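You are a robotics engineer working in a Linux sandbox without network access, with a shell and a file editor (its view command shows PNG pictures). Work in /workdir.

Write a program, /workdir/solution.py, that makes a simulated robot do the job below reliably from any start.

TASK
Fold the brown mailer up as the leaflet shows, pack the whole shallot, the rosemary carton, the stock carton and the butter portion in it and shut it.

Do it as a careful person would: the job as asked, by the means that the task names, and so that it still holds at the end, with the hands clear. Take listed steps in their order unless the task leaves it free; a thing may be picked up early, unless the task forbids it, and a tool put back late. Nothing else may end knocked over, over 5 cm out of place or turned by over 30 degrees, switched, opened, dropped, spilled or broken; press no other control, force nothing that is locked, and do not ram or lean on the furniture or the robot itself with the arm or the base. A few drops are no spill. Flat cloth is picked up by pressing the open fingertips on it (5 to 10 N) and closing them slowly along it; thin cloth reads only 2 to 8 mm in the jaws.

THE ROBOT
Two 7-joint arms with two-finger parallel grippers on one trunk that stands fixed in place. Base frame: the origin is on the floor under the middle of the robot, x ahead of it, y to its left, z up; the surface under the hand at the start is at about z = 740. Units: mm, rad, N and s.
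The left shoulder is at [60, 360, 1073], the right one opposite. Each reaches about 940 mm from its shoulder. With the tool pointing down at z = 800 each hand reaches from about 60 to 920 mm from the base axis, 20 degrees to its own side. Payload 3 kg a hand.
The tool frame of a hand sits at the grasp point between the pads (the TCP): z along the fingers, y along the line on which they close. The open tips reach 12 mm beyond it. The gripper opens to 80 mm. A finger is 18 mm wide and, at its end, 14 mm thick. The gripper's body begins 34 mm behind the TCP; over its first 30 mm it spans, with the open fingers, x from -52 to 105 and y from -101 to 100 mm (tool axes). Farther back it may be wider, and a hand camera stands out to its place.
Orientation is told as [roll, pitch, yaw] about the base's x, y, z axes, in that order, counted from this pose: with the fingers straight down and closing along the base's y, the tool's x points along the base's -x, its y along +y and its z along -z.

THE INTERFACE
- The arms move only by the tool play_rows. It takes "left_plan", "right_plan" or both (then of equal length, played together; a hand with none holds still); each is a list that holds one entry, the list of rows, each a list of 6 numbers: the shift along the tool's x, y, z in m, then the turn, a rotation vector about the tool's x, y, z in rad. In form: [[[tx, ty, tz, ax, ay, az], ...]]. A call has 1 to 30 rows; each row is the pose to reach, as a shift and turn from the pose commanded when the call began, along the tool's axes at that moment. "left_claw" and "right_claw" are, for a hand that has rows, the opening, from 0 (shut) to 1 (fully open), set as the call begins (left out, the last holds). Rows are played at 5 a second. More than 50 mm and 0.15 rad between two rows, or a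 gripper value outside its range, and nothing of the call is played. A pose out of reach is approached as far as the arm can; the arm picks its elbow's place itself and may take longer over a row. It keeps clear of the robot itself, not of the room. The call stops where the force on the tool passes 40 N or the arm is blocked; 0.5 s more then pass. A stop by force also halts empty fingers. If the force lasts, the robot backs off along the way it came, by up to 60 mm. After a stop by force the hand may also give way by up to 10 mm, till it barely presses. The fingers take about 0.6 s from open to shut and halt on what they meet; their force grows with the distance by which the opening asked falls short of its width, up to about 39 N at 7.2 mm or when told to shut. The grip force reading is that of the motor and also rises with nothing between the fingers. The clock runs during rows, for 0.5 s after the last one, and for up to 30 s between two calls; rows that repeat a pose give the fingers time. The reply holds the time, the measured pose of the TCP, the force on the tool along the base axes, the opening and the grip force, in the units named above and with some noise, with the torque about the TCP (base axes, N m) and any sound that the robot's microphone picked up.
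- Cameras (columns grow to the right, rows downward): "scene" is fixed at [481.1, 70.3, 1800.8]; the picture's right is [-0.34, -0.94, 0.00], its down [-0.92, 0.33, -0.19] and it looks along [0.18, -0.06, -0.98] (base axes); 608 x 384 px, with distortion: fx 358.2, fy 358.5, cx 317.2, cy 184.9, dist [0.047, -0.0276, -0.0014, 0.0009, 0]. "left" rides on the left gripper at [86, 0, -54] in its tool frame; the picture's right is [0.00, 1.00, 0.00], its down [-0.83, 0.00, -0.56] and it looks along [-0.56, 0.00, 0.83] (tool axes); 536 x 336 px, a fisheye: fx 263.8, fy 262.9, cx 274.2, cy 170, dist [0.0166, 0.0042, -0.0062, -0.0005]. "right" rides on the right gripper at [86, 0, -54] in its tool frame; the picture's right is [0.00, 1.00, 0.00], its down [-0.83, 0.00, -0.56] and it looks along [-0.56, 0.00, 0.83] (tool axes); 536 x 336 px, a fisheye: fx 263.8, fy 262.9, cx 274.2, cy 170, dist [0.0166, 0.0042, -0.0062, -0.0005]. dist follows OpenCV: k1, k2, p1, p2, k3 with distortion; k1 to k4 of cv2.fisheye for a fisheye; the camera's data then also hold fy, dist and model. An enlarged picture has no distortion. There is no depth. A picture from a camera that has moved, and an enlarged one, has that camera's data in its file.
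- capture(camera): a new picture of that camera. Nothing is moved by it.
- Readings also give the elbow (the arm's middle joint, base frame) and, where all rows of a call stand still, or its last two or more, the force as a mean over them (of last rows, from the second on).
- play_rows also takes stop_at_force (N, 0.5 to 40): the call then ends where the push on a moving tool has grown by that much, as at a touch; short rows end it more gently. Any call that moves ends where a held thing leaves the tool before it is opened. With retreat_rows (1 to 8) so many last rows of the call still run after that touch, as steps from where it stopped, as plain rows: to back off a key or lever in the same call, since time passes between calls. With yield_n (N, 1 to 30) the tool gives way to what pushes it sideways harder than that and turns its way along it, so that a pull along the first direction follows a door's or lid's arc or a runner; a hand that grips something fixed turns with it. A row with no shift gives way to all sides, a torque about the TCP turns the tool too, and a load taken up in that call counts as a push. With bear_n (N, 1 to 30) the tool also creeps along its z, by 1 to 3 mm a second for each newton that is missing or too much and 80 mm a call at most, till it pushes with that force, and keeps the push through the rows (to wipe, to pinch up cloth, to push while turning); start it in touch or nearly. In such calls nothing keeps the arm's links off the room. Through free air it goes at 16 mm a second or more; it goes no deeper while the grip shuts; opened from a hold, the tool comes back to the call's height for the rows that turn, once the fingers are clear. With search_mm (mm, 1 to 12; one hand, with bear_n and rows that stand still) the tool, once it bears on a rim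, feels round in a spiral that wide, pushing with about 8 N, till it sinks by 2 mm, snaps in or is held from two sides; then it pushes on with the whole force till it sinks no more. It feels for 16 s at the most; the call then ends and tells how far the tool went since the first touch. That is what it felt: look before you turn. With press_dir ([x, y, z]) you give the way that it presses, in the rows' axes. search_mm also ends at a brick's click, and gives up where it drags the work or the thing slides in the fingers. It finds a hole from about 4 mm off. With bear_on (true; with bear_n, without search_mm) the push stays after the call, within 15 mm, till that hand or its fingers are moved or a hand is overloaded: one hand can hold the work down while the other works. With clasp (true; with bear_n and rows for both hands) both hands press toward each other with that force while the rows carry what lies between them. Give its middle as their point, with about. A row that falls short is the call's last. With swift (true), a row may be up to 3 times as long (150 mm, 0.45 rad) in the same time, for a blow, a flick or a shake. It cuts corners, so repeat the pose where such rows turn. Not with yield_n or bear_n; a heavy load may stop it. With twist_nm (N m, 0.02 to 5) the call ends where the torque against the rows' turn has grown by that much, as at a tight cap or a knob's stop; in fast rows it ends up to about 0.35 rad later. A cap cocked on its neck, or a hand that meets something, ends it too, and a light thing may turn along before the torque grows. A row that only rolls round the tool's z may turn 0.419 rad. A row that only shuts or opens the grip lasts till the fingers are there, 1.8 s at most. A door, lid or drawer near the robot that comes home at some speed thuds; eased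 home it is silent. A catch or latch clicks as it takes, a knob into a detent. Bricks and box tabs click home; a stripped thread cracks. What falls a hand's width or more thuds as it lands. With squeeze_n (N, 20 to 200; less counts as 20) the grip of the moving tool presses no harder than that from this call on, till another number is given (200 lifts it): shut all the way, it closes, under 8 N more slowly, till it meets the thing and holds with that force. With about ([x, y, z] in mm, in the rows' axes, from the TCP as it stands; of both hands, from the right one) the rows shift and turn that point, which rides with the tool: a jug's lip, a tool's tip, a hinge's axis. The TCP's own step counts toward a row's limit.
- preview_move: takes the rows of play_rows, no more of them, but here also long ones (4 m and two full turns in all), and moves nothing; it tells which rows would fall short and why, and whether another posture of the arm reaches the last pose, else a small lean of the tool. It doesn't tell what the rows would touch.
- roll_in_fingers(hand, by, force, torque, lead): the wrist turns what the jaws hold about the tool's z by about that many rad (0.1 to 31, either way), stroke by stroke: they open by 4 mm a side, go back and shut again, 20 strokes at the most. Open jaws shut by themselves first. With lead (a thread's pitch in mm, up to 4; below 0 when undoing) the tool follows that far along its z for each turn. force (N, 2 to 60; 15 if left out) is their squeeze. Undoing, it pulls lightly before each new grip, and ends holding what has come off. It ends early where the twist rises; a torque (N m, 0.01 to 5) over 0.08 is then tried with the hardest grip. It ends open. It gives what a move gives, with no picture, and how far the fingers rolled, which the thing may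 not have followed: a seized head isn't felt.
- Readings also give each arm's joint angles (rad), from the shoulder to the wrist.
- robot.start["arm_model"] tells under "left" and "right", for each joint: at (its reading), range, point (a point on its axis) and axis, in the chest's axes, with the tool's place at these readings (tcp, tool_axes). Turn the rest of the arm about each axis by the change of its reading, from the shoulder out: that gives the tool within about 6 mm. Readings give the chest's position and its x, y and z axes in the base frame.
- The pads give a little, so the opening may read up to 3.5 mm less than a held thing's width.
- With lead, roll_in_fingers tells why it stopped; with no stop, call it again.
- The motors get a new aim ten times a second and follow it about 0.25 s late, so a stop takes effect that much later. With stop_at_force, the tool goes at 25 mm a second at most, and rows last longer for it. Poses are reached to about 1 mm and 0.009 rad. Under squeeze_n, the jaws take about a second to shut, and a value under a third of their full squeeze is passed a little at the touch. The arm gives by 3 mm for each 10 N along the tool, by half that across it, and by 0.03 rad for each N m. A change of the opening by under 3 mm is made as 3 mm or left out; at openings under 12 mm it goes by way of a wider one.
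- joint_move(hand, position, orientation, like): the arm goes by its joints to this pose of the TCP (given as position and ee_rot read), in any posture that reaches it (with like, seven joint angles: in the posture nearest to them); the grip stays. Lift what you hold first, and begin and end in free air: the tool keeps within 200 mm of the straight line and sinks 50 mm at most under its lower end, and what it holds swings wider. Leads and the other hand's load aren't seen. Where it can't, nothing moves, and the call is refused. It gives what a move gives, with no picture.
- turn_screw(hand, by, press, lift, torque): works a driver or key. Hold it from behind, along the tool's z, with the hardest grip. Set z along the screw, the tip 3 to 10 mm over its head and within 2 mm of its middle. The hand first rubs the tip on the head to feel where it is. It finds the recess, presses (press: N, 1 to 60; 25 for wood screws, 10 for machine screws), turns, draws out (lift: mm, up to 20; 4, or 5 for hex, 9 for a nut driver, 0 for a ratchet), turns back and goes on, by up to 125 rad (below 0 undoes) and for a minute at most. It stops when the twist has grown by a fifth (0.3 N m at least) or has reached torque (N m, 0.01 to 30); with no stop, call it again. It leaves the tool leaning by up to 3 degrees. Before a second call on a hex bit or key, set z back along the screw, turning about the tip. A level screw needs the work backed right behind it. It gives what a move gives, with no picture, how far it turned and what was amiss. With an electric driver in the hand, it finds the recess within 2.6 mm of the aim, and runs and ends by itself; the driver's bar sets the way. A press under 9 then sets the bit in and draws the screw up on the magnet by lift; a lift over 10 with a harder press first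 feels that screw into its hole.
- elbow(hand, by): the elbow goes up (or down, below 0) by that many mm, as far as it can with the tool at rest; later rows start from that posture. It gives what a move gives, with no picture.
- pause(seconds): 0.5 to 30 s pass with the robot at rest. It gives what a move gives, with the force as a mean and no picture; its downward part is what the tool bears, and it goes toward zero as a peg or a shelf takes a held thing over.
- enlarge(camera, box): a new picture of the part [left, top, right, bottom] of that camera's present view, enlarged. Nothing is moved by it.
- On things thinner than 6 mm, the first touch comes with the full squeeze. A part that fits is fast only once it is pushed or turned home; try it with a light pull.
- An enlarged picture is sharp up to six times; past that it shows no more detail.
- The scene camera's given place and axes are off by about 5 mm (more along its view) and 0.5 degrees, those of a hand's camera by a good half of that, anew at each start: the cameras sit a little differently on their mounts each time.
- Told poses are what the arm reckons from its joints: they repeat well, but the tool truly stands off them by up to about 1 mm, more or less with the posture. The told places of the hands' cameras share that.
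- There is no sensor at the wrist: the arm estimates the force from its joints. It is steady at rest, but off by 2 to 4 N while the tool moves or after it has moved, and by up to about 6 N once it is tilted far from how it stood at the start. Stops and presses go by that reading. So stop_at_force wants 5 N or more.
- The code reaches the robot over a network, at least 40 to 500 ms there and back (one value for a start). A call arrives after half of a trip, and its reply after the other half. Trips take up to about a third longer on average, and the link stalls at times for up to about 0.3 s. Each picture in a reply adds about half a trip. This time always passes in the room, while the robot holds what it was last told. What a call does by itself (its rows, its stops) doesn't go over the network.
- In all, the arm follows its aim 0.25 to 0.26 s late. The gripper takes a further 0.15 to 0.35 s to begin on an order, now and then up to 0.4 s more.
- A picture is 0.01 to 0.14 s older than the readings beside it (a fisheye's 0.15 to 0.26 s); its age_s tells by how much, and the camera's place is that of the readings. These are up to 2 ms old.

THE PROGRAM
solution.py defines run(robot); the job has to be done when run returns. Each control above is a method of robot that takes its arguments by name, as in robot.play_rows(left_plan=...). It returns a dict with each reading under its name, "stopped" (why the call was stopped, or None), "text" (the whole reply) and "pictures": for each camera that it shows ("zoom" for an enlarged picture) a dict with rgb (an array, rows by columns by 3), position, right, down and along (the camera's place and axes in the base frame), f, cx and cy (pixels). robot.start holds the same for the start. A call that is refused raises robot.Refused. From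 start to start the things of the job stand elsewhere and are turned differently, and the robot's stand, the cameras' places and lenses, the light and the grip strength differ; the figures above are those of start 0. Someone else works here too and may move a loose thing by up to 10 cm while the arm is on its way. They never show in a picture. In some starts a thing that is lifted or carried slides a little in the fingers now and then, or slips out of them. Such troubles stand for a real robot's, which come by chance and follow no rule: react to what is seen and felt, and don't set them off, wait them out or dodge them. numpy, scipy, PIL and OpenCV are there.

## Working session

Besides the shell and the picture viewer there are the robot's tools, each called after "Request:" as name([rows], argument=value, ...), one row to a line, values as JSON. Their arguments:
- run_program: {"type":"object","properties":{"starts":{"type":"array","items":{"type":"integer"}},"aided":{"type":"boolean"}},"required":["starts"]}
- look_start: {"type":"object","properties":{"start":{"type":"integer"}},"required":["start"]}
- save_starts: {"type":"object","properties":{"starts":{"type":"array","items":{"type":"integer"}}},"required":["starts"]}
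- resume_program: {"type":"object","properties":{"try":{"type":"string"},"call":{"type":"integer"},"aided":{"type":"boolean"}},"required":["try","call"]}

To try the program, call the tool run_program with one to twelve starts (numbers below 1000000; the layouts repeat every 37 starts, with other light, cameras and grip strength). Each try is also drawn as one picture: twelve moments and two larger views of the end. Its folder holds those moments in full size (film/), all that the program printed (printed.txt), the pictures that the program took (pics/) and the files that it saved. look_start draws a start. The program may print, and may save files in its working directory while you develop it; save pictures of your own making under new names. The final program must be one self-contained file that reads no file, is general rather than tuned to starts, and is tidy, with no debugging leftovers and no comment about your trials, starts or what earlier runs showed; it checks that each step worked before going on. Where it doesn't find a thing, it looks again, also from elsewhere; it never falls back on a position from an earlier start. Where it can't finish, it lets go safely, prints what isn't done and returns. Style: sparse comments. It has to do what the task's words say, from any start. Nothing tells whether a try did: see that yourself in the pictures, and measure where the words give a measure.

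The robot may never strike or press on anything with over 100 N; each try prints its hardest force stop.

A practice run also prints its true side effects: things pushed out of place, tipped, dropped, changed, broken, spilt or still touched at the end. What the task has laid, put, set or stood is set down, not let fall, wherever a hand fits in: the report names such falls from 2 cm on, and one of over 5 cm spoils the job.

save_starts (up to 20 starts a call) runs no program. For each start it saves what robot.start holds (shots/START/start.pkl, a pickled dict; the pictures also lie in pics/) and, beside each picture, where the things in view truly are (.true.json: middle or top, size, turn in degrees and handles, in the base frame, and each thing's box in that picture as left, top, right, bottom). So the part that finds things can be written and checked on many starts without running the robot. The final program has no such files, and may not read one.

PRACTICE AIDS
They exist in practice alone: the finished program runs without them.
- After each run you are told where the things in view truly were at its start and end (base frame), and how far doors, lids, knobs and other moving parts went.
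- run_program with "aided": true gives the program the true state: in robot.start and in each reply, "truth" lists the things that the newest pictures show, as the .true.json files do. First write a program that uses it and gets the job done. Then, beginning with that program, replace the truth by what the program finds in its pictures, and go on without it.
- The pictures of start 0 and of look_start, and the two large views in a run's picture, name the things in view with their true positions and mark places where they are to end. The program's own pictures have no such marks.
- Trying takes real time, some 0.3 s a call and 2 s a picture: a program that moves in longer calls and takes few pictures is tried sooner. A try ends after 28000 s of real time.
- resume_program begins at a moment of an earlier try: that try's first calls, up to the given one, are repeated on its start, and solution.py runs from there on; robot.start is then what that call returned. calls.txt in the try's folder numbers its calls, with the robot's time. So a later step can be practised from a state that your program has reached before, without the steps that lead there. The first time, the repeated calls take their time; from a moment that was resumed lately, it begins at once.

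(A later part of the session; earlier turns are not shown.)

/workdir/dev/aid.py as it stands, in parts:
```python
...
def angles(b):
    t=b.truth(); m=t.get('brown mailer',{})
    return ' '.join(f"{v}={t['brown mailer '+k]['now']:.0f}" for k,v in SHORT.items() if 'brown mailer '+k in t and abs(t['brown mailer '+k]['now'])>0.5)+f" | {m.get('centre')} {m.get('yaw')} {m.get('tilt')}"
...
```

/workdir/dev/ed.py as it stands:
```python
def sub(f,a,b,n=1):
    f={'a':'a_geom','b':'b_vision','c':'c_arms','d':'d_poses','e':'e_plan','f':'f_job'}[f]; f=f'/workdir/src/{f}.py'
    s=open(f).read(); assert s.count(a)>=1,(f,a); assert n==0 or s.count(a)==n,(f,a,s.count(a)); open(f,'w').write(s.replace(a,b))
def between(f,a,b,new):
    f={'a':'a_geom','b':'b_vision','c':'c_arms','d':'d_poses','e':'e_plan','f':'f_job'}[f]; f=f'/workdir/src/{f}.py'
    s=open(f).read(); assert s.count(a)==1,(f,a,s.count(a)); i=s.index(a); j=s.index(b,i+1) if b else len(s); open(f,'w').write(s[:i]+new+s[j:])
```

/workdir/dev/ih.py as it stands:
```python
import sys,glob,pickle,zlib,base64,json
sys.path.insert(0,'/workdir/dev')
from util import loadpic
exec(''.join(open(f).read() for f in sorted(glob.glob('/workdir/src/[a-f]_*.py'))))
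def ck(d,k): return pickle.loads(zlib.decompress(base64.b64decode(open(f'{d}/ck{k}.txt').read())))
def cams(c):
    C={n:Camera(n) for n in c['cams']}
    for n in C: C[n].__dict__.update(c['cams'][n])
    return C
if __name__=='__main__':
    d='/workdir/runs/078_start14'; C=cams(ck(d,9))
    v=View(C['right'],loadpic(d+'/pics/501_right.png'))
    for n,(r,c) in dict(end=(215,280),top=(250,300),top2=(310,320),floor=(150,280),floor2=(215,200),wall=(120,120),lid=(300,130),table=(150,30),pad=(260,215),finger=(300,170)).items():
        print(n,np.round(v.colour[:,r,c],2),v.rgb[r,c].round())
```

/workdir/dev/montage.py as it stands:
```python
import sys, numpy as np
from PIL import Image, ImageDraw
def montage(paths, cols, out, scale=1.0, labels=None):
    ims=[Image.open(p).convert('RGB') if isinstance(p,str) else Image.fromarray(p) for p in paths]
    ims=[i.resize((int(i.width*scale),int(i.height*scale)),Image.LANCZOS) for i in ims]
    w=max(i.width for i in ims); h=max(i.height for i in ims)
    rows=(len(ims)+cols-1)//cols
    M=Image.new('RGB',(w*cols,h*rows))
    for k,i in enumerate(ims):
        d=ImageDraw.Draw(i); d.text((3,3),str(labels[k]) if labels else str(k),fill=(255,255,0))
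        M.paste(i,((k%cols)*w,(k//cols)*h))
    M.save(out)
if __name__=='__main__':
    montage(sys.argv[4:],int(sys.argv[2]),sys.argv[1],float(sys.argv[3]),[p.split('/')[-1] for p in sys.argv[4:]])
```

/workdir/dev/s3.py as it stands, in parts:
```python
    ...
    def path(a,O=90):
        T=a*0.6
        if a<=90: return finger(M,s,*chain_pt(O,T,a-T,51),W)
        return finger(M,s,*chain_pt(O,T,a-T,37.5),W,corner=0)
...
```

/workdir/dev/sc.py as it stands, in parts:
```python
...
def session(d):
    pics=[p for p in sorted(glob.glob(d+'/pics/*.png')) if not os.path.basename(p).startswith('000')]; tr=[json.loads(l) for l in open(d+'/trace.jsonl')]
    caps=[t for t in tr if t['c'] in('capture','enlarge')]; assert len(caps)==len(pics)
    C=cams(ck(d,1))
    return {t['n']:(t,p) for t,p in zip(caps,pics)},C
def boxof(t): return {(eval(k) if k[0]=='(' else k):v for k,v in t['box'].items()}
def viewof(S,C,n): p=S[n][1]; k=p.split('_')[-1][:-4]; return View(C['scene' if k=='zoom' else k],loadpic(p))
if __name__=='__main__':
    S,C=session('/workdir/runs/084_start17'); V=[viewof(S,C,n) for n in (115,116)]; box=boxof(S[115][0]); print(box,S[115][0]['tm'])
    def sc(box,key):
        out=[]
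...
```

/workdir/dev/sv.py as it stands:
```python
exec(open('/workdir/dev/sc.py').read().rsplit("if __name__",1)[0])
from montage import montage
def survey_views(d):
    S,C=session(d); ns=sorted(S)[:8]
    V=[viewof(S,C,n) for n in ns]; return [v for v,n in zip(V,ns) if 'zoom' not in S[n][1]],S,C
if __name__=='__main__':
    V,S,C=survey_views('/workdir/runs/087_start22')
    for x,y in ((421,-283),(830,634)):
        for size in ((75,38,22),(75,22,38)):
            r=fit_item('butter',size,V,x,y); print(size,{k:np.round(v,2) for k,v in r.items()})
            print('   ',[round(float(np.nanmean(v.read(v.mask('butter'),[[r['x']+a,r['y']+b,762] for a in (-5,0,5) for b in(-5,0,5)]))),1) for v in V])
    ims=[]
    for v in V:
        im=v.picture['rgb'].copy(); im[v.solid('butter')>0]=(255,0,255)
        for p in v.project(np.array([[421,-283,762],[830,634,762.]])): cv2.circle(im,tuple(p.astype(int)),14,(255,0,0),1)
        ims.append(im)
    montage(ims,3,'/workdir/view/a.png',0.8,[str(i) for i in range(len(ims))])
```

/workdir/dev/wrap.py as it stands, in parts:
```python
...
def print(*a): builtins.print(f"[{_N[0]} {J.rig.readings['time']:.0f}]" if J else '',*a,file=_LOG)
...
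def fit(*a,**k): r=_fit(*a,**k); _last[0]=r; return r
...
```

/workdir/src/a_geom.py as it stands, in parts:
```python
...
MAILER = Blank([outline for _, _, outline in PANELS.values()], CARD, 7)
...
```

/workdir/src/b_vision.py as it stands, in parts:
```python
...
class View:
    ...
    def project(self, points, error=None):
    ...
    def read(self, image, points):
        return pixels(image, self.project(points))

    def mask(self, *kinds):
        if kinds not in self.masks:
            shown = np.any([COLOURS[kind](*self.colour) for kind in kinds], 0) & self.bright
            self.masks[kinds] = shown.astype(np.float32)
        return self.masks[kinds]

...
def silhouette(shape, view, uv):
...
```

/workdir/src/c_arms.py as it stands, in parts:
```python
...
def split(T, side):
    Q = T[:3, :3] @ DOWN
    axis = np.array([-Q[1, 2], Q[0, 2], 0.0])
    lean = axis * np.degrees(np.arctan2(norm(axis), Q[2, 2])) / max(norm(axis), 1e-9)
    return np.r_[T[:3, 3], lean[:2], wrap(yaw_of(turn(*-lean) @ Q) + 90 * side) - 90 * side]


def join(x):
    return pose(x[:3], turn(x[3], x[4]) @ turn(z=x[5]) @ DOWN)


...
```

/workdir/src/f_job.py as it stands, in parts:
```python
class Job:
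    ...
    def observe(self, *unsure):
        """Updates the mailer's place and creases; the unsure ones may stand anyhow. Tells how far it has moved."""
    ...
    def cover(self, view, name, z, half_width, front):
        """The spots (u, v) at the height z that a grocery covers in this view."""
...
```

View /workdir/runs/097_start62/film.png

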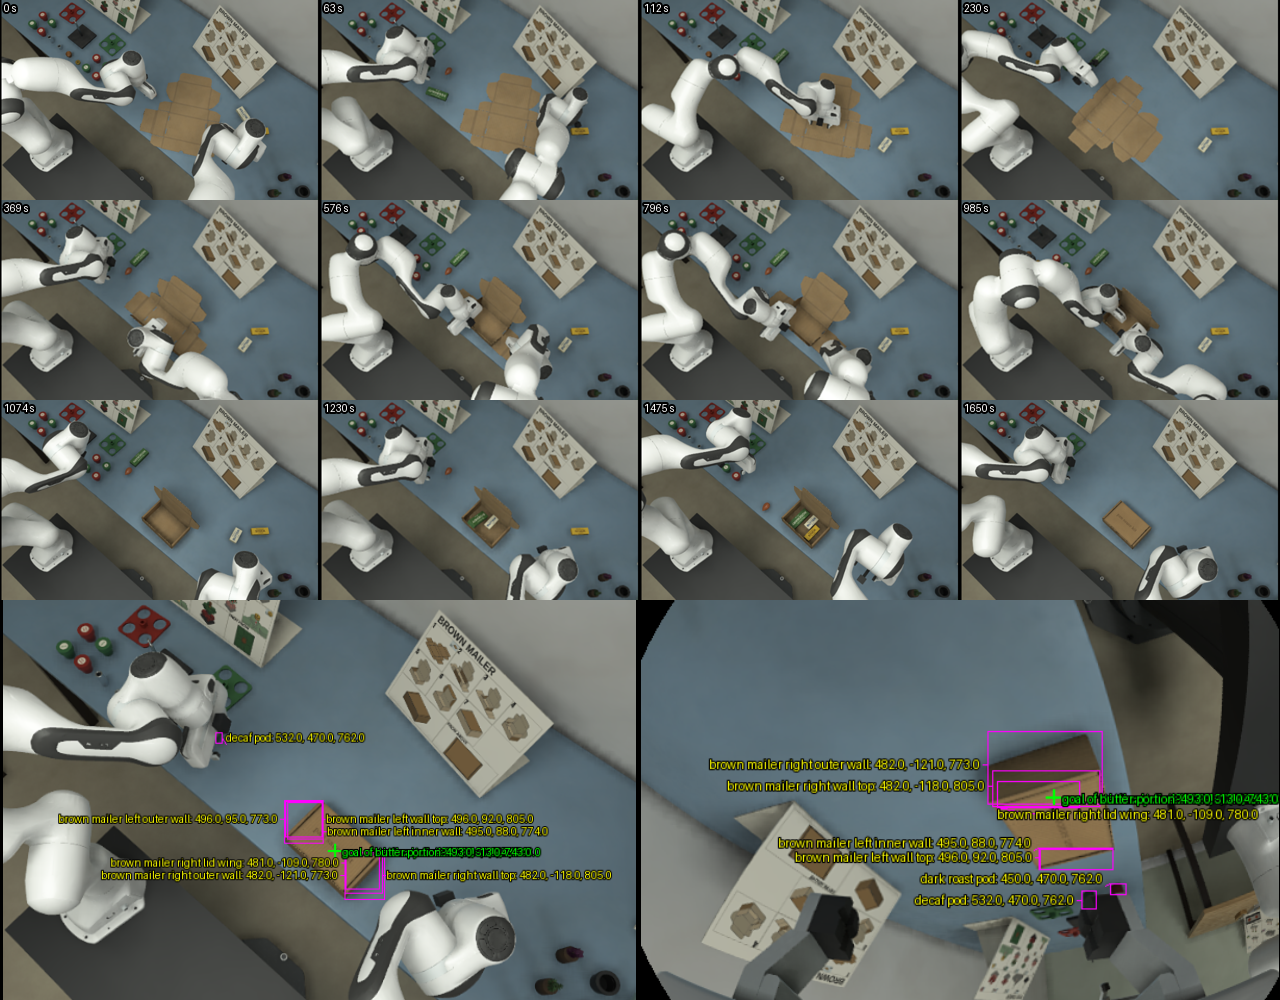

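```bash
cd /workdir; cat dev/rv.py; cat dev/vt.py | head -60; ls runs/097_start62/pics | head -80 | tr '\n' ' '
```

```text
exec(open('/workdir/dev/sv.py').read().rsplit("if __name__",1)[0])
import warnings,re; warnings.simplefilter('ignore')
_fi=fit_item; F=[]
def fit_item(*a,**k): r=_fi(*a,**k); F.append(r); return r
for d in sys.argv[1:]:
    try: S,C=session(d)
    except Exception as e: continue
    o=[]
    for l in open(d+'/log.txt'):
        m=re.match(r'\[(\d+) \d+\]   item (\w+) \((-?\d+) (-?\d+) (-?\d+)\) w(\d+) sc([\d.]+)',l)
        if not m or int(m[1])<12 or int(m[1]) not in S or 'pick' not in S[int(m[1])][0]['at'].split('<')[0]: continue
        F.clear(); r=find_item(m[2],[viewof(S,C,int(m[1]))],int(m[3]),int(m[4]),200)
        rv=max([f for f in F if r and np.hypot(f['x']-r['x'],f['y']-r['y'])>30],key=lambda f:f['score'],default=None)
        if not r or r['score']<0.9 or rv and rv['score']>0.25: o.append(f"{m[1]} {m[2][:2]} "+('NONE' if not r else f"{r['score']:.2f}@{r['x']:.0f},{r['y']:.0f}")+(f" rival {rv['score']:.2f}@{rv['x']:.0f},{rv['y']:.0f}" if rv else ''))
    if o: print(d.split('/')[-1],' | '.join(o),flush=True)
import sys,time; sys.path.insert(0,'/workdir/dev')
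from util import loadpic, truth, glob, json
from montage import montage
for f in sorted(glob.glob('/workdir/src/[a-f]_*.py')): exec(compile(open(f).read(),f,'exec'))
np.set_printoptions(precision=2,suppress=True,linewidth=200)
def tframe(t):
    m=t['brown mailer']; c=np.array(m['centre'],float); a=m['yaw']
    loc={'left outer wall':(-108.2,0),'right outer wall':(108.2,0),'front wall':(0,-69),'back wall':(0,69)}
    for k,l in (('left inner wall',(-178,0)),('right inner wall',(178,0)),('lid',(0,132.2)),('tuck flap',(0,266.6))):
        if 'brown mailer '+k in t and abs(t['brown mailer '+k]['pivot'][2]-741.6)<1.5: loc[k]=l
    A=[(0,0)];B=[c[:2]]
    for k,l in loc.items():
        if 'brown mailer '+k in t: A.append(l); B.append(t['brown mailer '+k]['pivot'][:2])
    A=np.array(A,float);B=np.array(B,float)
    if len(A)>2:
        a0=A-A.mean(0); b0=B-B.mean(0); a=np.degrees(np.arctan2((a0[:,0]*b0[:,1]-a0[:,1]*b0[:,0]).sum(),(a0*b0).sum()))
        c[:2]=B.mean(0)-turn(z=a)[:2,:2]@A.mean(0)
    return on_table(c[0],c[1],a)
def err(st,M): d=inv(M)@frame_of(st); return np.array([d[0,3],d[1,3],yaw_of(d)])
def load(d,cams=None):
    cams=cams or {n:Camera(n) for n in ('scene','left','right')}; V=[]
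    for p in sorted(glob.glob(d+'/pics/*.png')):
        n=p.split('_')[-1][:-4]; c=loadpic(p)
        if '/000' in p: continue
        v=View(cams['scene' if n=='zoom' else n],c); v.path=p; V.append(v)
    return cams,V
def draw(v,shape,st,kind='card',reach=3,sc=2):
    im=cv2.resize(v.picture['rgb'],None,fx=sc,fy=sc,interpolation=cv2.INTER_CUBIC); im=np.clip(im*min(2.0,230/np.percentile(im,98)),0,255).astype(np.uint8)
    uv=v.project(shape.rim(st))
    for sp in shape.spans: cv2.polylines(im,[np.round(np.clip((uv[1,sp]+.5)*sc-.5,-5000,5000)*8).astype(np.int32)],True,(255,255,0),1,cv2.LINE_AA,3)
    for p in find_edges(shape,st,v,kind,reach)[3]: cv2.circle(im,tuple(np.round(((p+.5)*sc-.5)*8).astype(int).tolist()),12,(255,0,0),-1,cv2.LINE_AA,3)
    return im
000_left.json 000_left.png 000_right.json 000_right.png 000_scene.json 000_scene.png 002_left.json 002_left.png 003_right.json 003_right.png 004_scene.json 004_scene.png 005_zoom.json 005_zoom.png 007_left.json 007_left.png 008_right.json 008_right.png 011_left.json 011_left.png 012_right.json 012_right.png 016_left.json 016_left.png 030_right.json 030_right.png 044_left.json 044_left.png 073_left.json 073_left.png 074_right.json 074_right.png 090_left.json 090_left.png 091_right.json 091_right.png 114_left.json 114_left.png 115_right.json 115_right.png 128_left.json 128_left.png 129_right.json 129_right.png 143_left.json 143_left.png 144_right.json 144_right.png 154_left.json 154_left.png 155_right.json 155_right.png 178_left.json 178_left.png 179_right.json 179_right.png 187_left.json 187_left.png 188_right.json 188_right.png 199_left.json 199_left.png 200_right.json 200_right.png 205_left.json 205_left.png 206_right.json 206_right.png 212_left.json 212_left.png 213_right.json 213_right.png 223_left.json 223_left.png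 224_right.json 224_right.png 233_left.json 233_left.png 234_right.json 234_right.png 
```

```bash
cd /workdir/dev; cat sv.py; cat montage.py
```

```text
exec(open('/workdir/dev/sc.py').read().rsplit("if __name__",1)[0])
from montage import montage
def survey_views(d):
    S,C=session(d); ns=sorted(S)[:8]
    V=[viewof(S,C,n) for n in ns]; return [v for v,n in zip(V,ns) if 'zoom' not in S[n][1]],S,C
if __name__=='__main__':
    V,S,C=survey_views('/workdir/runs/087_start22')
    for x,y in ((421,-283),(830,634)):
        for size in ((75,38,22),(75,22,38)):
            r=fit_item('butter',size,V,x,y); print(size,{k:np.round(v,2) for k,v in r.items()})
            print('   ',[round(float(np.nanmean(v.read(v.mask('butter'),[[r['x']+a,r['y']+b,762] for a in (-5,0,5) for b in(-5,0,5)]))),1) for v in V])
    ims=[]
    for v in V:
        im=v.picture['rgb'].copy(); im[v.solid('butter')>0]=(255,0,255)
        for p in v.project(np.array([[421,-283,762],[830,634,762.]])): cv2.circle(im,tuple(p.astype(int)),14,(255,0,0),1)
        ims.append(im)
    montage(ims,3,'/workdir/view/a.png',0.8,[str(i) for i in range(len(ims))])
import sys, numpy as np
from PIL import Image, ImageDraw
def montage(paths, cols, out, scale=1.0, labels=None):
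    ims=[Image.open(p).convert('RGB') if isinstance(p,str) else Image.fromarray(p) for p in paths]
    ims=[i.resize((int(i.width*scale),int(i.height*scale)),Image.LANCZOS) for i in ims]
    w=max(i.width for i in ims); h=max(i.height for i in ims)
    rows=(len(ims)+cols-1)//cols
    M=Image.new('RGB',(w*cols,h*rows))
    for k,i in enumerate(ims):
        d=ImageDraw.Draw(i); d.text((3,3),str(labels[k]) if labels else str(k),fill=(255,255,0))
        M.paste(i,((k%cols)*w,(k//cols)*h))
    M.save(out)
if __name__=='__main__':
    montage(sys.argv[4:],int(sys.argv[2]),sys.argv[1],float(sys.argv[3]),[p.split('/')[-1] for p in sys.argv[4:]])
```

```bash
cd /workdir/dev; cat sc.py
```

```text
exec(open('/workdir/dev/ih.py').read().split("if __name__")[0])
import os
def session(d):
    pics=[p for p in sorted(glob.glob(d+'/pics/*.png')) if not os.path.basename(p).startswith('000')]; tr=[json.loads(l) for l in open(d+'/trace.jsonl')]
    caps=[t for t in tr if t['c'] in('capture','enlarge')]; assert len(caps)==len(pics)
    C=cams(ck(d,1))
    return {t['n']:(t,p) for t,p in zip(caps,pics)},C
def boxof(t): return {(eval(k) if k[0]=='(' else k):v for k,v in t['box'].items()}
def viewof(S,C,n): p=S[n][1]; k=p.split('_')[-1][:-4]; return View(C['scene' if k=='zoom' else k],loadpic(p))
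if __name__=='__main__':
    S,C=session('/workdir/runs/084_start17'); V=[viewof(S,C,n) for n in (115,116)]; box=boxof(S[115][0]); print(box,S[115][0]['tm'])
    def sc(box,key):
        out=[]
        for a in range(0,121,6):
            rim=MAILER.rim({**box,key:a}); s=0
            for view in V:
                mm = norm(rim.mean((0, 1)) - view.told[:3, 3]) / view.picture['f']; cover = silhouette(MAILER, view, view.project(rim)) > 0
                s+=(view.mask('card')[cover].sum() - view.mask('table')[cover].sum()) * mm ** 2
            out.append(s)
        return (np.array(out)-max(out)).round().astype(int).tolist()
    print(sc(box,'front'))
    b=fit(MAILER,box,{'x':15,'y':15,'yaw':6},V)[0]; print(b); print(sc(b,'front'))
    from montage import montage
    ims=[]
    for v in V:
        im=v.picture['rgb'].copy()
        for p in v.project(MAILER.rim(b)[1]): cv2.circle(im,tuple(p.astype(int)),0,(255,0,0),-1)
        ims.append(im[::-1,::-1])
    montage(ims,2,'/workdir/view/a.png',1.3,['l','r'])
```

```bash
cd /workdir/dev; cat > e62.py <<'E'
exec(open('/workdir/dev/sc.py').read().rsplit("if __name__",1)[0])
from montage import montage
S,C=session('/workdir/runs/097_start62'); V=[viewof(S,C,n) for n in (235,236)]; box=boxof(S[235][0]); key=('back ear',1)
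b=fit(MAILER,box,{'x':15,'y':15,'yaw':6},V)[0]
for view in V:
    out=[]
    for a in range(0,103,6):
        rim=MAILER.rim({**b,key:a})
        mm = norm(rim.mean((0, 1)) - view.told[:3, 3]) / view.picture['f']; cover = silhouette(MAILER, view, view.project(rim)) > 0
        out.append([view.mask('card')[cover].sum()*mm**2, view.mask('table')[cover].sum() * mm ** 2,cover.sum()*mm**2])
    out=np.array(out); print((out-out[14]).T.round().astype(int))
ims=[]
for v in V:
    im=v.picture['rgb'].copy()
    for p in v.project(MAILER.rim({**b,key:36})[1]): cv2.circle(im,tuple(p.astype(int)),0,(255,0,0),-1)
    m=np.dstack([v.mask('card'),v.mask('card')*0,v.mask('table')])*255
    ims+=[im,m.astype(np.uint8)]
montage(ims,2,'/workdir/view/a.png',1.2)
E
python3 e62.py
```

```text
[[ 584  555  522  485  446  405  361  316  270  223  176  130   85   42
     0  -39  -75 -108]
 [  16   15   14   13   12   11   10    8    7    6    5    3    2    1
     0   -1   -2   -3]
 [ 643  610  574  534  491  445  397  347  297  245  194  143   94   46
     0  -43  -83 -119]]
[[-132 -142 -149 -152 -153 -150 -145 -136 -124 -109  -92  -72  -50  -26
     0   27   56   85]
 [2569 2044 1577 1110  670  285    8    8    8    8    2    2    6    0
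     0   -6   -6   -9]
 [2517 1971 1490 1002  545  152 -136 -126 -114 -101  -93  -71  -44  -28
     0   23   54   82]]
```

View /workdir/view/a.png

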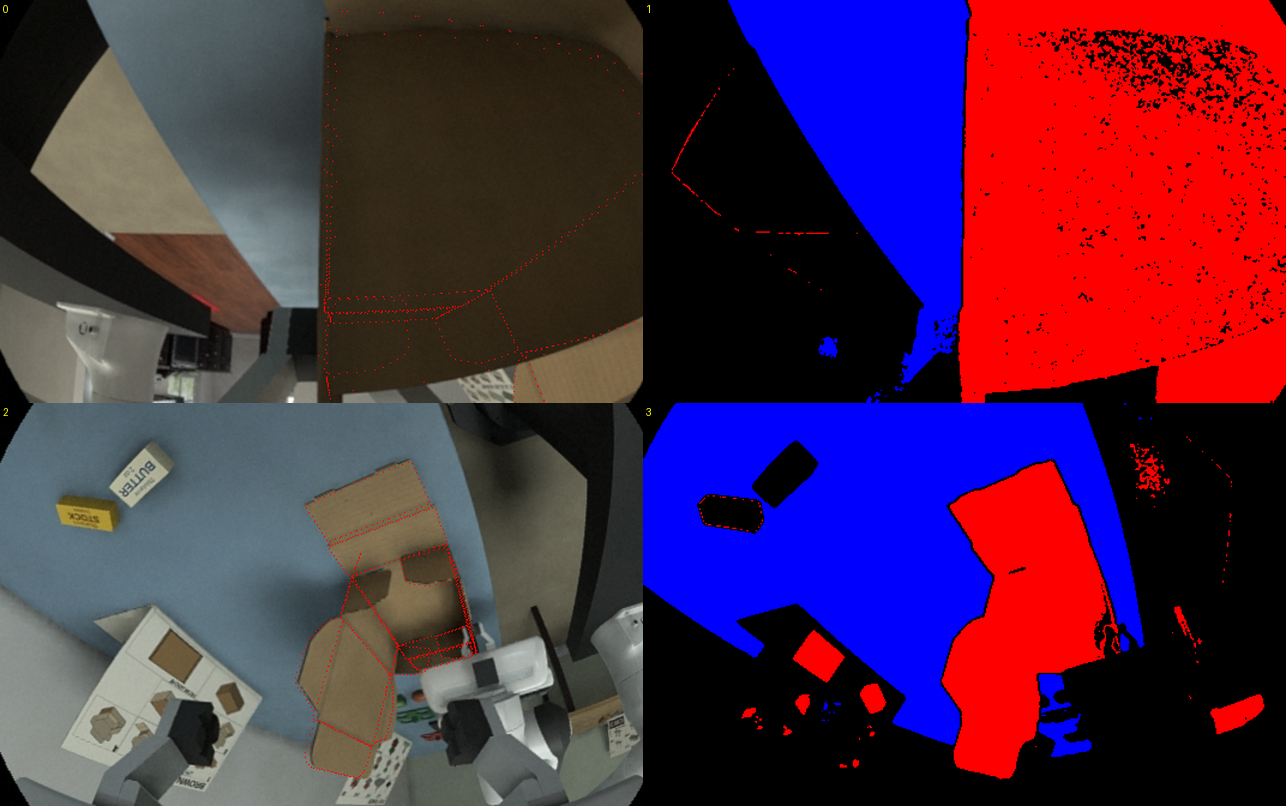

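```bash
cd /workdir; cat > /tmp/e5.py <<'E'
import sys; sys.path.insert(0,'/workdir/dev')
from ed import *
between('b',"    scores = np.zeros(len(angles))\n","    return angles[np.argmax",'''    scores = np.zeros(len(angles))
    for view in views:
        mm = norm(MAILER.rim(state).mean((0, 1)) - view.told[:3, 3]) / view.picture['f']
        votes = (view.mask('card') - view.mask('table')) * mm ** 2
        for k, angle in enumerate(angles):
            scores[k] += votes[silhouette(MAILER, view, view.project(MAILER.rim({**state, key: angle}))) > 0].sum()
''')
E
python3 /tmp/e5.py; cd dev; cat > allscan.py <<'E'
exec(open('/workdir/dev/sc.py').read().rsplit("if __name__",1)[0])
import re
new=scan
def old(state, key, angles, views):
    scores = np.zeros(len(angles))
    for k, angle in enumerate(angles):
        rim = MAILER.rim({**state, key: angle})
        for view in views:
            mm = norm(rim.mean((0, 1)) - view.told[:3, 3]) / view.picture['f']
            cover = silhouette(MAILER, view, view.project(rim)) > 0
            scores[k] += (view.mask('card')[cover].sum() - view.mask('table')[cover].sum()) * mm ** 2
    return angles[np.argmax(scores - 4 * np.abs(np.asarray(angles) - state.get(key, 0)))]
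def short(k): return k if isinstance(k,str) else 'LR'[k[1]>0]+''.join(w[0] for w in k[0].split())
for d in sys.argv[1:]:
    S,C=session(d); o=[]; prev={}
    for n,(t,p) in S.items():
        if t['c']!='capture' or not p.endswith('right.png') or n-1 not in S or not t['at'].startswith('observe'): continue
        at=t['at']; box=boxof(t)
        if 'raise_front' in at and 'check' in at: keys=['front']
        elif 'raise_back' in at and 'check' in at: keys=['back']
        elif 'fold_ear' in at and 'check' in at: keys=[k for k in box if not isinstance(k,str) and 'ear' in k[0] and box[k]==82]
        elif 'raise_side' in at: keys=[k for k in box if not isinstance(k,str) and box[k] in(47,30)]
        elif 'crease_flap' in at and 'check' in at: keys=['flap']
        elif 'crease_wings' in at and 'confirm' not in at: keys=[('wing',-1),('wing',1)]
        elif 'shut' in at: keys=['lid']
        else: continue
        V=[viewof(S,C,m) for m in (n-1,n)]; b=fit(MAILER,box,{'x':15,'y':15,'yaw':6},V)[0]
        for k in keys:
            A=range(0,79 if k in('front','back') else 103,6); a0,a1=old(b,k,A,V),new(b,k,A,V); tr=t['ta'].get(short(k))
            if a0!=a1 or (tr is not None and abs(a1-tr)>12): o.append(f"{n}:{short(k)} exp{box.get(k,0):.0f} old{a0} new{a1} true{tr}")
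    print(d.split('/')[-1],' | '.join(o),flush=True)
E
timeout 500 python3 allscan.py /workdir/runs/097_* /workdir/runs/091_start5*
```

```text
097_start62 
097_start64 
097_start65 317:Lt exp30 old24 new30 true22.7
097_start66 305:Lt exp30 old24 new30 true22.8
097_start69 303:Lt exp30 old30 new30 true8.3
097_start72 
097_start75 
097_start77 
091_start50 
091_start52 
091_start53 
091_start54 314:Lt exp30 old24 new30 true22.6
091_start55 
091_start57 225:Lt exp30 old30 new30 true14.1
```

```bash
cd /workdir/dev; python3 - <<'E'
s=open('allscan.py').read()
i=s.index("        if 'raise_front' in at"); j=s.index("        elif 'raise_side'")
s=s[:i]+"        if 'check' in at: keys=[k for k in box if isinstance(box[k],int) and box[k] in (55,64,82,89) and not (k=='back' and box[k]==89)]\n"+s[j:]
s=s.replace("        elif 'shut' in at: keys=['lid']","        elif 'confirm' in at and box.get(('wing',1),0)>50: keys=['lid']")
open('allscan.py','w').write(s)
E
timeout 550 python3 allscan.py /workdir/runs/097_* /workdir/runs/091_start5* /workdir/runs/090_start4*
```

```text
097_start62 146:back exp64 old60 new66 true62.5 | 236:Rbe exp82 old36 new84 true81.5 | 267:Rbe exp82 old36 new84 true81.5 | 298:Rbe exp82 old36 new84 true81.5 | 329:Rbe exp82 old36 new84 true81.5 | 387:Rbe exp82 old78 new84 true81.5 | 892:lid exp89 old102 new90 true89.5
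097_start64 148:back exp64 old60 new66 true62.3 | 539:lid exp89 old102 new90 true89.5
097_start65 188:Lbe exp82 old84 new78 true83.7 | 317:Lt exp30 old24 new30 true22.7 | 514:lid exp89 old102 new90 true89.9
097_start66 305:Lt exp30 old24 new30 true22.8 | 487:lid exp89 old102 new90 true89.7
097_start69 303:Lt exp30 old30 new30 true8.3 | 507:lid exp89 old102 new90 true89.6
097_start72 149:back exp64 old60 new66 true63.3 | 574:lid exp89 old102 new90 true89.3
097_start75 252:Lbe exp82 old78 new84 true81.5 | 517:lid exp89 old102 new90 true90.0
097_start77 185:Lfe exp82 old90 new84 true84.4 | 194:Lbe exp82 old84 new78 true82.4 | 235:Rbe exp82 old78 new84 true81.9 | 516:lid exp89 old102 new90 true89.8
091_start50 196:Rbe exp82 old84 new78 true82.6 | 237:Lbe exp82 old72 new78 true80.9 | 455:flap exp55 old60 new54 true55.3 | 504:lid exp89 old102 new90 true89.3
091_start52 213:Lbe exp82 old84 new78 true83.2 | 255:Rbe exp82 old78 new84 true81.6 | 530:lid exp89 old102 new90 true90.2
091_start53 187:Rbe exp82 old84 new78 true82.3 | 228:Lbe exp82 old78 new84 true83.9 | 532:lid exp89 old102 new90 true89.6
091_start54 180:Lfe exp82 old90 new84 true86.2 | 189:Lbe exp82 old84 new78 true82.1 | 230:Rbe exp82 old78 new84 true81.9 | 314:Lt exp30 old24 new30 true22.6 | 445:flap exp55 old60 new54 true54.8 | 493:lid exp89 old102 new90 true89.3
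091_start55 507:lid exp89 old102 new90 true90.1
091_start57 120:back exp64 old60 new66 true62.4 | 225:Lt exp30 old30 new30 true14.1 | 499:lid exp89 old102 new90 true89.5
090_start42 245:Rbe exp82 old78 new84 true82.3 | 506:lid exp89 old102 new90 true89.9
090_start43 177:Lfe exp82 old90 new84 true84.3 | 496:lid exp89 old102 new90 true89.6
090_start44 190:Lbe exp82 old78 new84 true83.8 | 316:Lo exp47 old48 new66 true46.7 | 562:lid exp89 old102 new90 true89.4
090_start45 195:Lbe exp82 old78 new84 true84.9 | 517:lid exp89 old102 new90 true89.5
090_start46 299:Rt exp30 old24 new30 true23.7 | 483:lid exp89 old102 new90 true89.3
090_start48 516:lid exp89 old102 new90 true89.6
```

```bash
cd /workdir/dev; cat > e44.py <<'E'
exec(open('/workdir/dev/sc.py').read().rsplit("if __name__",1)[0])
from montage import montage
S,C=session('/workdir/runs/090_start44'); V=[viewof(S,C,n) for n in (315,316)]; box=boxof(S[316][0]); key=('outer',-1)
b=fit(MAILER,box,{'x':15,'y':15,'yaw':6},V)[0]; print(S[316][0]['ta'],b)
for view in V:
    out=[]; mm = norm(MAILER.rim(b).mean((0, 1)) - view.told[:3, 3]) / view.picture['f']
    for a in range(0,103,6):
        rim=MAILER.rim({**b,key:a}); cover = silhouette(MAILER, view, view.project(rim)) > 0
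        out.append([view.mask('card')[cover].sum()*mm**2, view.mask('table')[cover].sum() * mm ** 2,cover.sum()*mm**2])
    out=np.array(out); print((out-out[8]).T.round().astype(int))
ims=[]
for v in V:
    im=v.picture['rgb'].copy()
    for p in v.project(MAILER.rim({**b,key:66})[1]): cv2.circle(im,tuple(p.astype(int)),0,(255,0,0),-1)
    m=np.dstack([v.mask('card'),v.mask('card')*0,v.mask('table')])*255
    ims+=[im,m.astype(np.uint8)]
montage(ims,2,'/workdir/view/a.png',1.0)
E
python3 e44.py
```

```text
{'front': 89.6, 'Lfe': 86.6, 'Lbe': 85.4, 'Lo': 46.7, 'Lt': 23.0, 'Li': 4.0, 'Rfe': 89.6, 'Ro': 89.6, 'Rt': 80.1, 'Ri': 99.2} {'x': np.float64(486.7018996695552), 'y': np.float64(-6.839800065876113), 'yaw': np.float64(-90.58957391493033), 'front': 90, 'back': 89, ('front ear', -1): 77.28476818707759, ('back ear', -1): 79.21589410193316, ('front ear', 1): 90, ('back ear', 1): 90, ('outer', 1): 90, ('top', 1): 81, ('inner', 1): 99, ('outer', -1): 47, ('top', -1): 30}
[[ -519  -519  -516  -513  -509  -502    58   579     0  -261  -147  -153
   -205  -310  -432  -577  -681  -717]
 [26547 25146 22403 17767 10911  4455  3038   781     0  -371  -292  -372
   -388  -394  -399  -399  -401  -403]
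 [25213 23815 21079 16450  9603  3165  3666  2785     0 -1394 -1897 -2292
  -2693 -3060 -3370 -3636 -3835 -3958]]
[[ -766  -766  -709  -605  -460  -298  -131   -58     0    55   102   115
    115   115   115   115   115   115]
 [    0     0     0     0     0     0     0     0     0     0     0     0
      0     0     0     0     0     0]
 [-1512 -1512 -1452 -1243  -892  -534  -179   -60     0    54   108   153
    182   194   201   204   203   199]]
```

View /workdir/view/a.png

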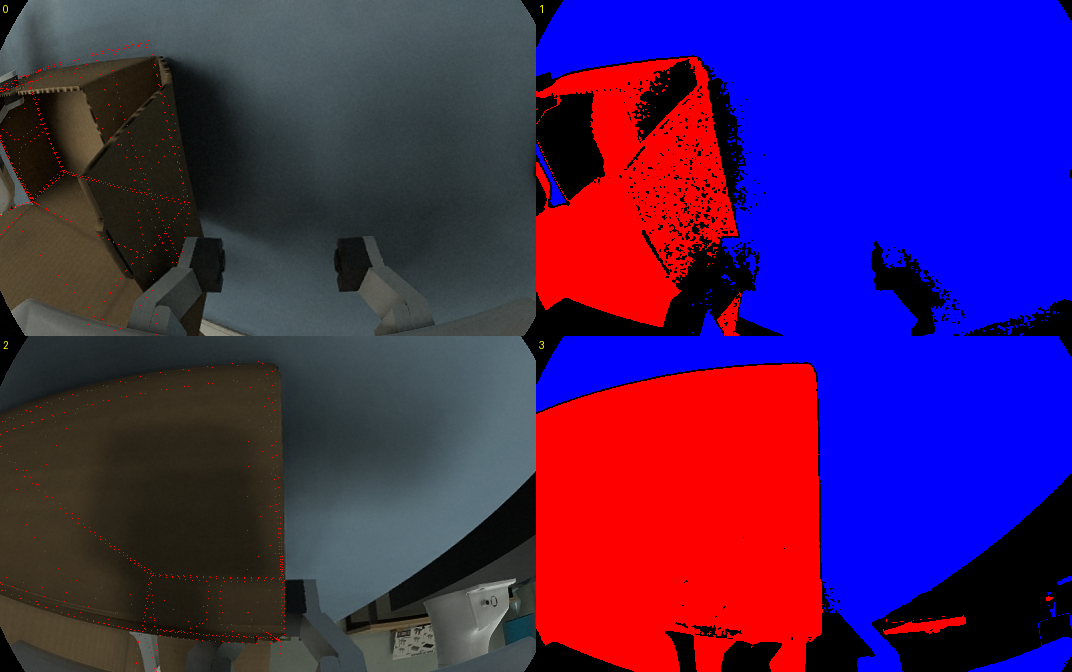

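```bash
cd /workdir/dev; cat > allchk.py <<'E'
exec(open('/workdir/dev/sc.py').read().rsplit("if __name__",1)[0])
def short(k): return k if isinstance(k,str) else 'LR'[k[1]>0]+''.join(w[0] for w in k[0].split())
R={}
for d in sys.argv[1:]:
    S,C=session(d)
    for n,(t,p) in S.items():
        if t['c']!='capture' or not p.endswith('right.png') or n-1 not in S or not t['at'].startswith('observe'): continue
        at=t['at']; box=boxof(t)
        if 'check' in at: keys=[k for k in box if isinstance(box[k],int) and box[k] in (55,64,82,89) and not (k=='back' and box[k]==89)]; tag='chk'
        elif 'raise_side' in at: keys=[k for k in box if not isinstance(k,str) and box[k] in(47,30)]; tag='side'
        elif 'crease_wings' in at and 'confirm' not in at: keys=[('wing',-1),('wing',1)]; tag='w'
        elif 'confirm' in at and box.get(('wing',1),0)>50: keys=['lid']; tag='pre'
        else: continue
        j=Job.__new__(Job); j.box=box; j.locked=[s for s in(-1,1) if box.get(('inner',s))==99]
        class H: pass
        a,b=H(),H(); a.name,b.name=n-1,n; j.hands=a,b; j.view=lambda m: viewof(S,C,m)
        try: j.observe(*keys)
        except Exception as e: print(d,n,keys,repr(e)[:60]); continue
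        for k in keys: R.setdefault((tag,short(k)),[]).append((round(j.angle(k)),t['ta'].get(short(k))))
for k,v in R.items(): print(k,sorted(x[0] for x in v),'maxerr',max([round(abs(a-b)) for a,b in v if b is not None],default=None))
E
timeout 570 python3 allchk.py /workdir/runs/097_* /workdir/runs/091_start5* /workdir/runs/090_start*
```

```text
/workdir/runs/097_start62 471 [('outer', -1), ('top', -1)] AttributeError("'Job' object has no attribute 'scene'")
/workdir/runs/091_start52 337 [('outer', -1), ('top', -1)] AttributeError("'Job' object has no attribute 'scene'")
/workdir/runs/090_start44 316 [('outer', -1), ('top', -1)] AttributeError("'Job' object has no attribute 'scene'")
('chk', 'front') [50, 52, 53, 53, 53, 53, 53, 54, 54, 54, 54, 54, 54, 54, 55, 55, 55, 55, 55, 55, 56, 57] maxerr 2
('chk', 'back') [57, 57, 58, 59, 59, 59, 60, 60, 61, 61, 61, 62, 62, 62, 62, 62, 62, 63, 63, 63, 63, 64] maxerr 2
('chk', 'Lfe') [77, 83, 84, 84, 84, 84, 84, 84, 84, 84, 84, 84, 85, 85, 85, 85, 85, 85, 85, 85, 85, 86] maxerr 6
('chk', 'Lbe') [77, 78, 78, 78, 78, 78, 78, 78, 78, 78, 78, 78, 78, 78, 79, 79, 79, 82, 83, 83, 84, 84] maxerr 7
('chk', 'Rfe') [79, 81, 83, 84, 84, 84, 84, 84, 84, 84, 84, 84, 84, 84, 84, 84, 85, 85, 85, 85, 85, 87] maxerr 3
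('chk', 'Rbe') [77, 77, 78, 78, 78, 78, 78, 78, 78, 78, 78, 78, 78, 78, 78, 84, 84, 84, 84, 84, 84, 84, 84, 84, 84, 84] maxerr 6
('side', 'Ro') [47, 47, 47, 47, 47, 47, 47, 48, 48, 48, 48, 48, 48, 48, 48, 48, 49, 49, 50, 50, 50, 50] maxerr 3
('side', 'Rt') [20, 23, 24, 24, 25, 25, 25, 25, 26, 26, 26, 26, 26, 26, 26, 27, 27, 27, 27, 28, 29, 29] maxerr 12
('chk', 'flap') [50, 51, 51, 52, 53, 53, 53, 53, 54, 54, 54, 54, 54, 55, 55, 55, 56, 56, 56, 56, 58, 59] maxerr 7
('w', 'Lw') [90, 90, 90, 90, 90, 91, 91, 91, 91, 91, 91, 91, 95, 95, 95, 95, 95, 95, 96, 96, 96, 97] maxerr 5
('w', 'Rw') [90, 90, 90, 90, 90, 90, 90, 90, 90, 90, 90, 90, 90, 90, 90, 90, 91, 91, 91, 94, 94, 95] maxerr 6
('pre', 'lid') [0, 1, 1, 1, 1, 1, 1, 1, 1, 2, 2, 2, 2, 2, 2, 2, 2, 2, 3, 3, 3, 3] maxerr 2
('chk', 'lid') [89, 89, 89, 89, 89, 89, 89, 89, 89, 89, 89, 90, 90, 90, 90, 90, 90, 90, 90, 90, 90, 90] maxerr 1
('side', 'Lo') [46, 47, 47, 47, 47, 47, 47, 48, 48, 48, 48, 48, 48, 48, 48, 48, 48, 49, 49] maxerr 1
('side', 'Lt') [19, 24, 25, 25, 25, 25, 25, 26, 26, 26, 26, 26, 26, 26, 26, 27, 27, 27, 28] maxerr 17
```

```bash
cd /workdir; grep -h "obs raise_side" runs/097_*/log.txt runs/091_*/log.txt runs/090_*/log.txt | sed -E 's/obs raise_side[^ ]* //; s/front=.*( [LR]o=4)/\1/' | cut -c1-140 | sort -k3,3 | head -14; grep -c zoom runs/097_*/calls.txt; grep -c enlarge runs/09[017]_*/calls.txt
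```

```text
[338 697]   sh0.66 n253 sp0.4 (489 -26 -91) err(-0.5 1.5 0.4)  Lo=47/47 Lt=27/22 Li=0/6 Rfe=90/90 Rbe=90 Ro=90/90 Rt=81/81 Ri=99/98
[472 942]   sh0.74 n239 sp0.4 (489 -8 -94) err(-0.1 1.3 0.2)  Lo=47/47 Lt=28/22 Li=0/4 Rfe=90 Rbe=90/90 Ro=90/90 Rt=81/81 Ri=99/99
[317 656]   sh0.78 n229 sp0.5 (494 -7 -93) err(0.1 0.7 -0.1)  Lo=47/47 Lt=26/23 Li=0/4 Rfe=90/90 Rbe=90 Ro=90/90 Rt=81/80 Ri=99/99
[232 497]   sh0.87 n100 sp1.6 (484 1 -91) err(0.4 1.4 -0.2)  Ro=48/48 Rt=27/19 Ri=0/8
[325 814]   sh0.87 n101 sp0.5 (483 -0 -90) err(-0.8 -0.7 0.2)  Lo=48/48 Lt=26/22 Li=0/5 Rfe=90/90 Rbe=90 Ro=90/90 Rt=81/81 Ri=99/98
[335 736]   sh0.90 n112 sp0.5 (495 5 -86) err(-0.9 1.3 0.4)  Ro=47/47 Rt=26/23 Ri=0/4
[256 554]   sh0.91 n117 sp0.6 (481 -1 -89) err(3.0 -0.5 -0.0) front=80/90 back=73/70 Lfe=87/85 Lbe=82/82 Rfe=76/87 Rbe=77/81 Ro=50/47 Rt=25/
[314 646]   sh0.93 n111 sp0.6 (479 2 -90) err(-0.9 -1.6 -0.1)  Lo=47/47 Lt=26/23 Li=0/4 Rfe=90/90 Rbe=90/90 Ro=90/90 Rt=81/80 Ri=99/99
[342 711]   sh0.93 n123 sp0.6 (483 8 -87) err(-1.3 0.5 0.2)  Ro=47/47 Rt=27/21 Ri=0/7
[304 650]   sh0.94 n120 sp0.6 (492 -4 -95) err(0.1 0.2 -0.8)  Lo=46/47 Lt=24/24 Li=0/3 Rfe=90/90 Rbe=90/90 Ro=90/90 Rt=81/80 Ri=99/99
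[317 673]   sh0.94 n150 sp0.6 (475 -3 -91) err(0.7 -1.2 0.5)  Lo=47/47 Lt=27/23 Li=0/5 Rfe=90/90 Rbe=90 Ro=90/90 Rt=81/81 Ri=99/98
[249 519]   sh0.95 n89 sp1.3 (484 -1 -88) err(-1.0 -1.4 0.4)  Lo=48/48 Lt=25/19 Li=0/6 Rfe=83/83 Rbe=84/82
[232 523]   sh0.96 n108 sp0.6 (491 -2 -92) err(-1.6 1.0 -0.5)  Ro=47/48 Rt=27/15 Ri=0/12
[302 618]   sh0.97 n137 sp0.6 (482 -3 -92) err(-0.1 0.3 -0.0)  Lo=47/47 Lt=26/23 Li=0/4 Rfe=90/90 Rbe=90 Ro=90/90 Rt=81/81 Ri=99/98
runs/097_start62/calls.txt:0
runs/097_start64/calls.txt:0
runs/097_start65/calls.txt:0
runs/097_start66/calls.txt:0
runs/097_start69/calls.txt:0
runs/097_start72/calls.txt:0
runs/097_start75/calls.txt:0
runs/097_start77/calls.txt:0
runs/090_start37/calls.txt:1
runs/090_start39/calls.txt:1
runs/090_start42/calls.txt:1
runs/090_start43/calls.txt:1
runs/090_start44/calls.txt:3
runs/090_start45/calls.txt:1
runs/090_start46/calls.txt:1
runs/090_start48/calls.txt:1
runs/091_start49/calls.txt:1
runs/091_start50/calls.txt:1
runs/091_start52/calls.txt:2
runs/091_start53/calls.txt:1
runs/091_start54/calls.txt:1
runs/091_start55/calls.txt:1
runs/091_start57/calls.txt:1
runs/091_start60/calls.txt:1
runs/097_start62/calls.txt:2
runs/097_start64/calls.txt:2
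runs/097_start65/calls.txt:1
runs/097_start66/calls.txt:1
runs/097_start69/calls.txt:1
runs/097_start72/calls.txt:1
runs/097_start75/calls.txt:1
runs/097_start77/calls.txt:1
```

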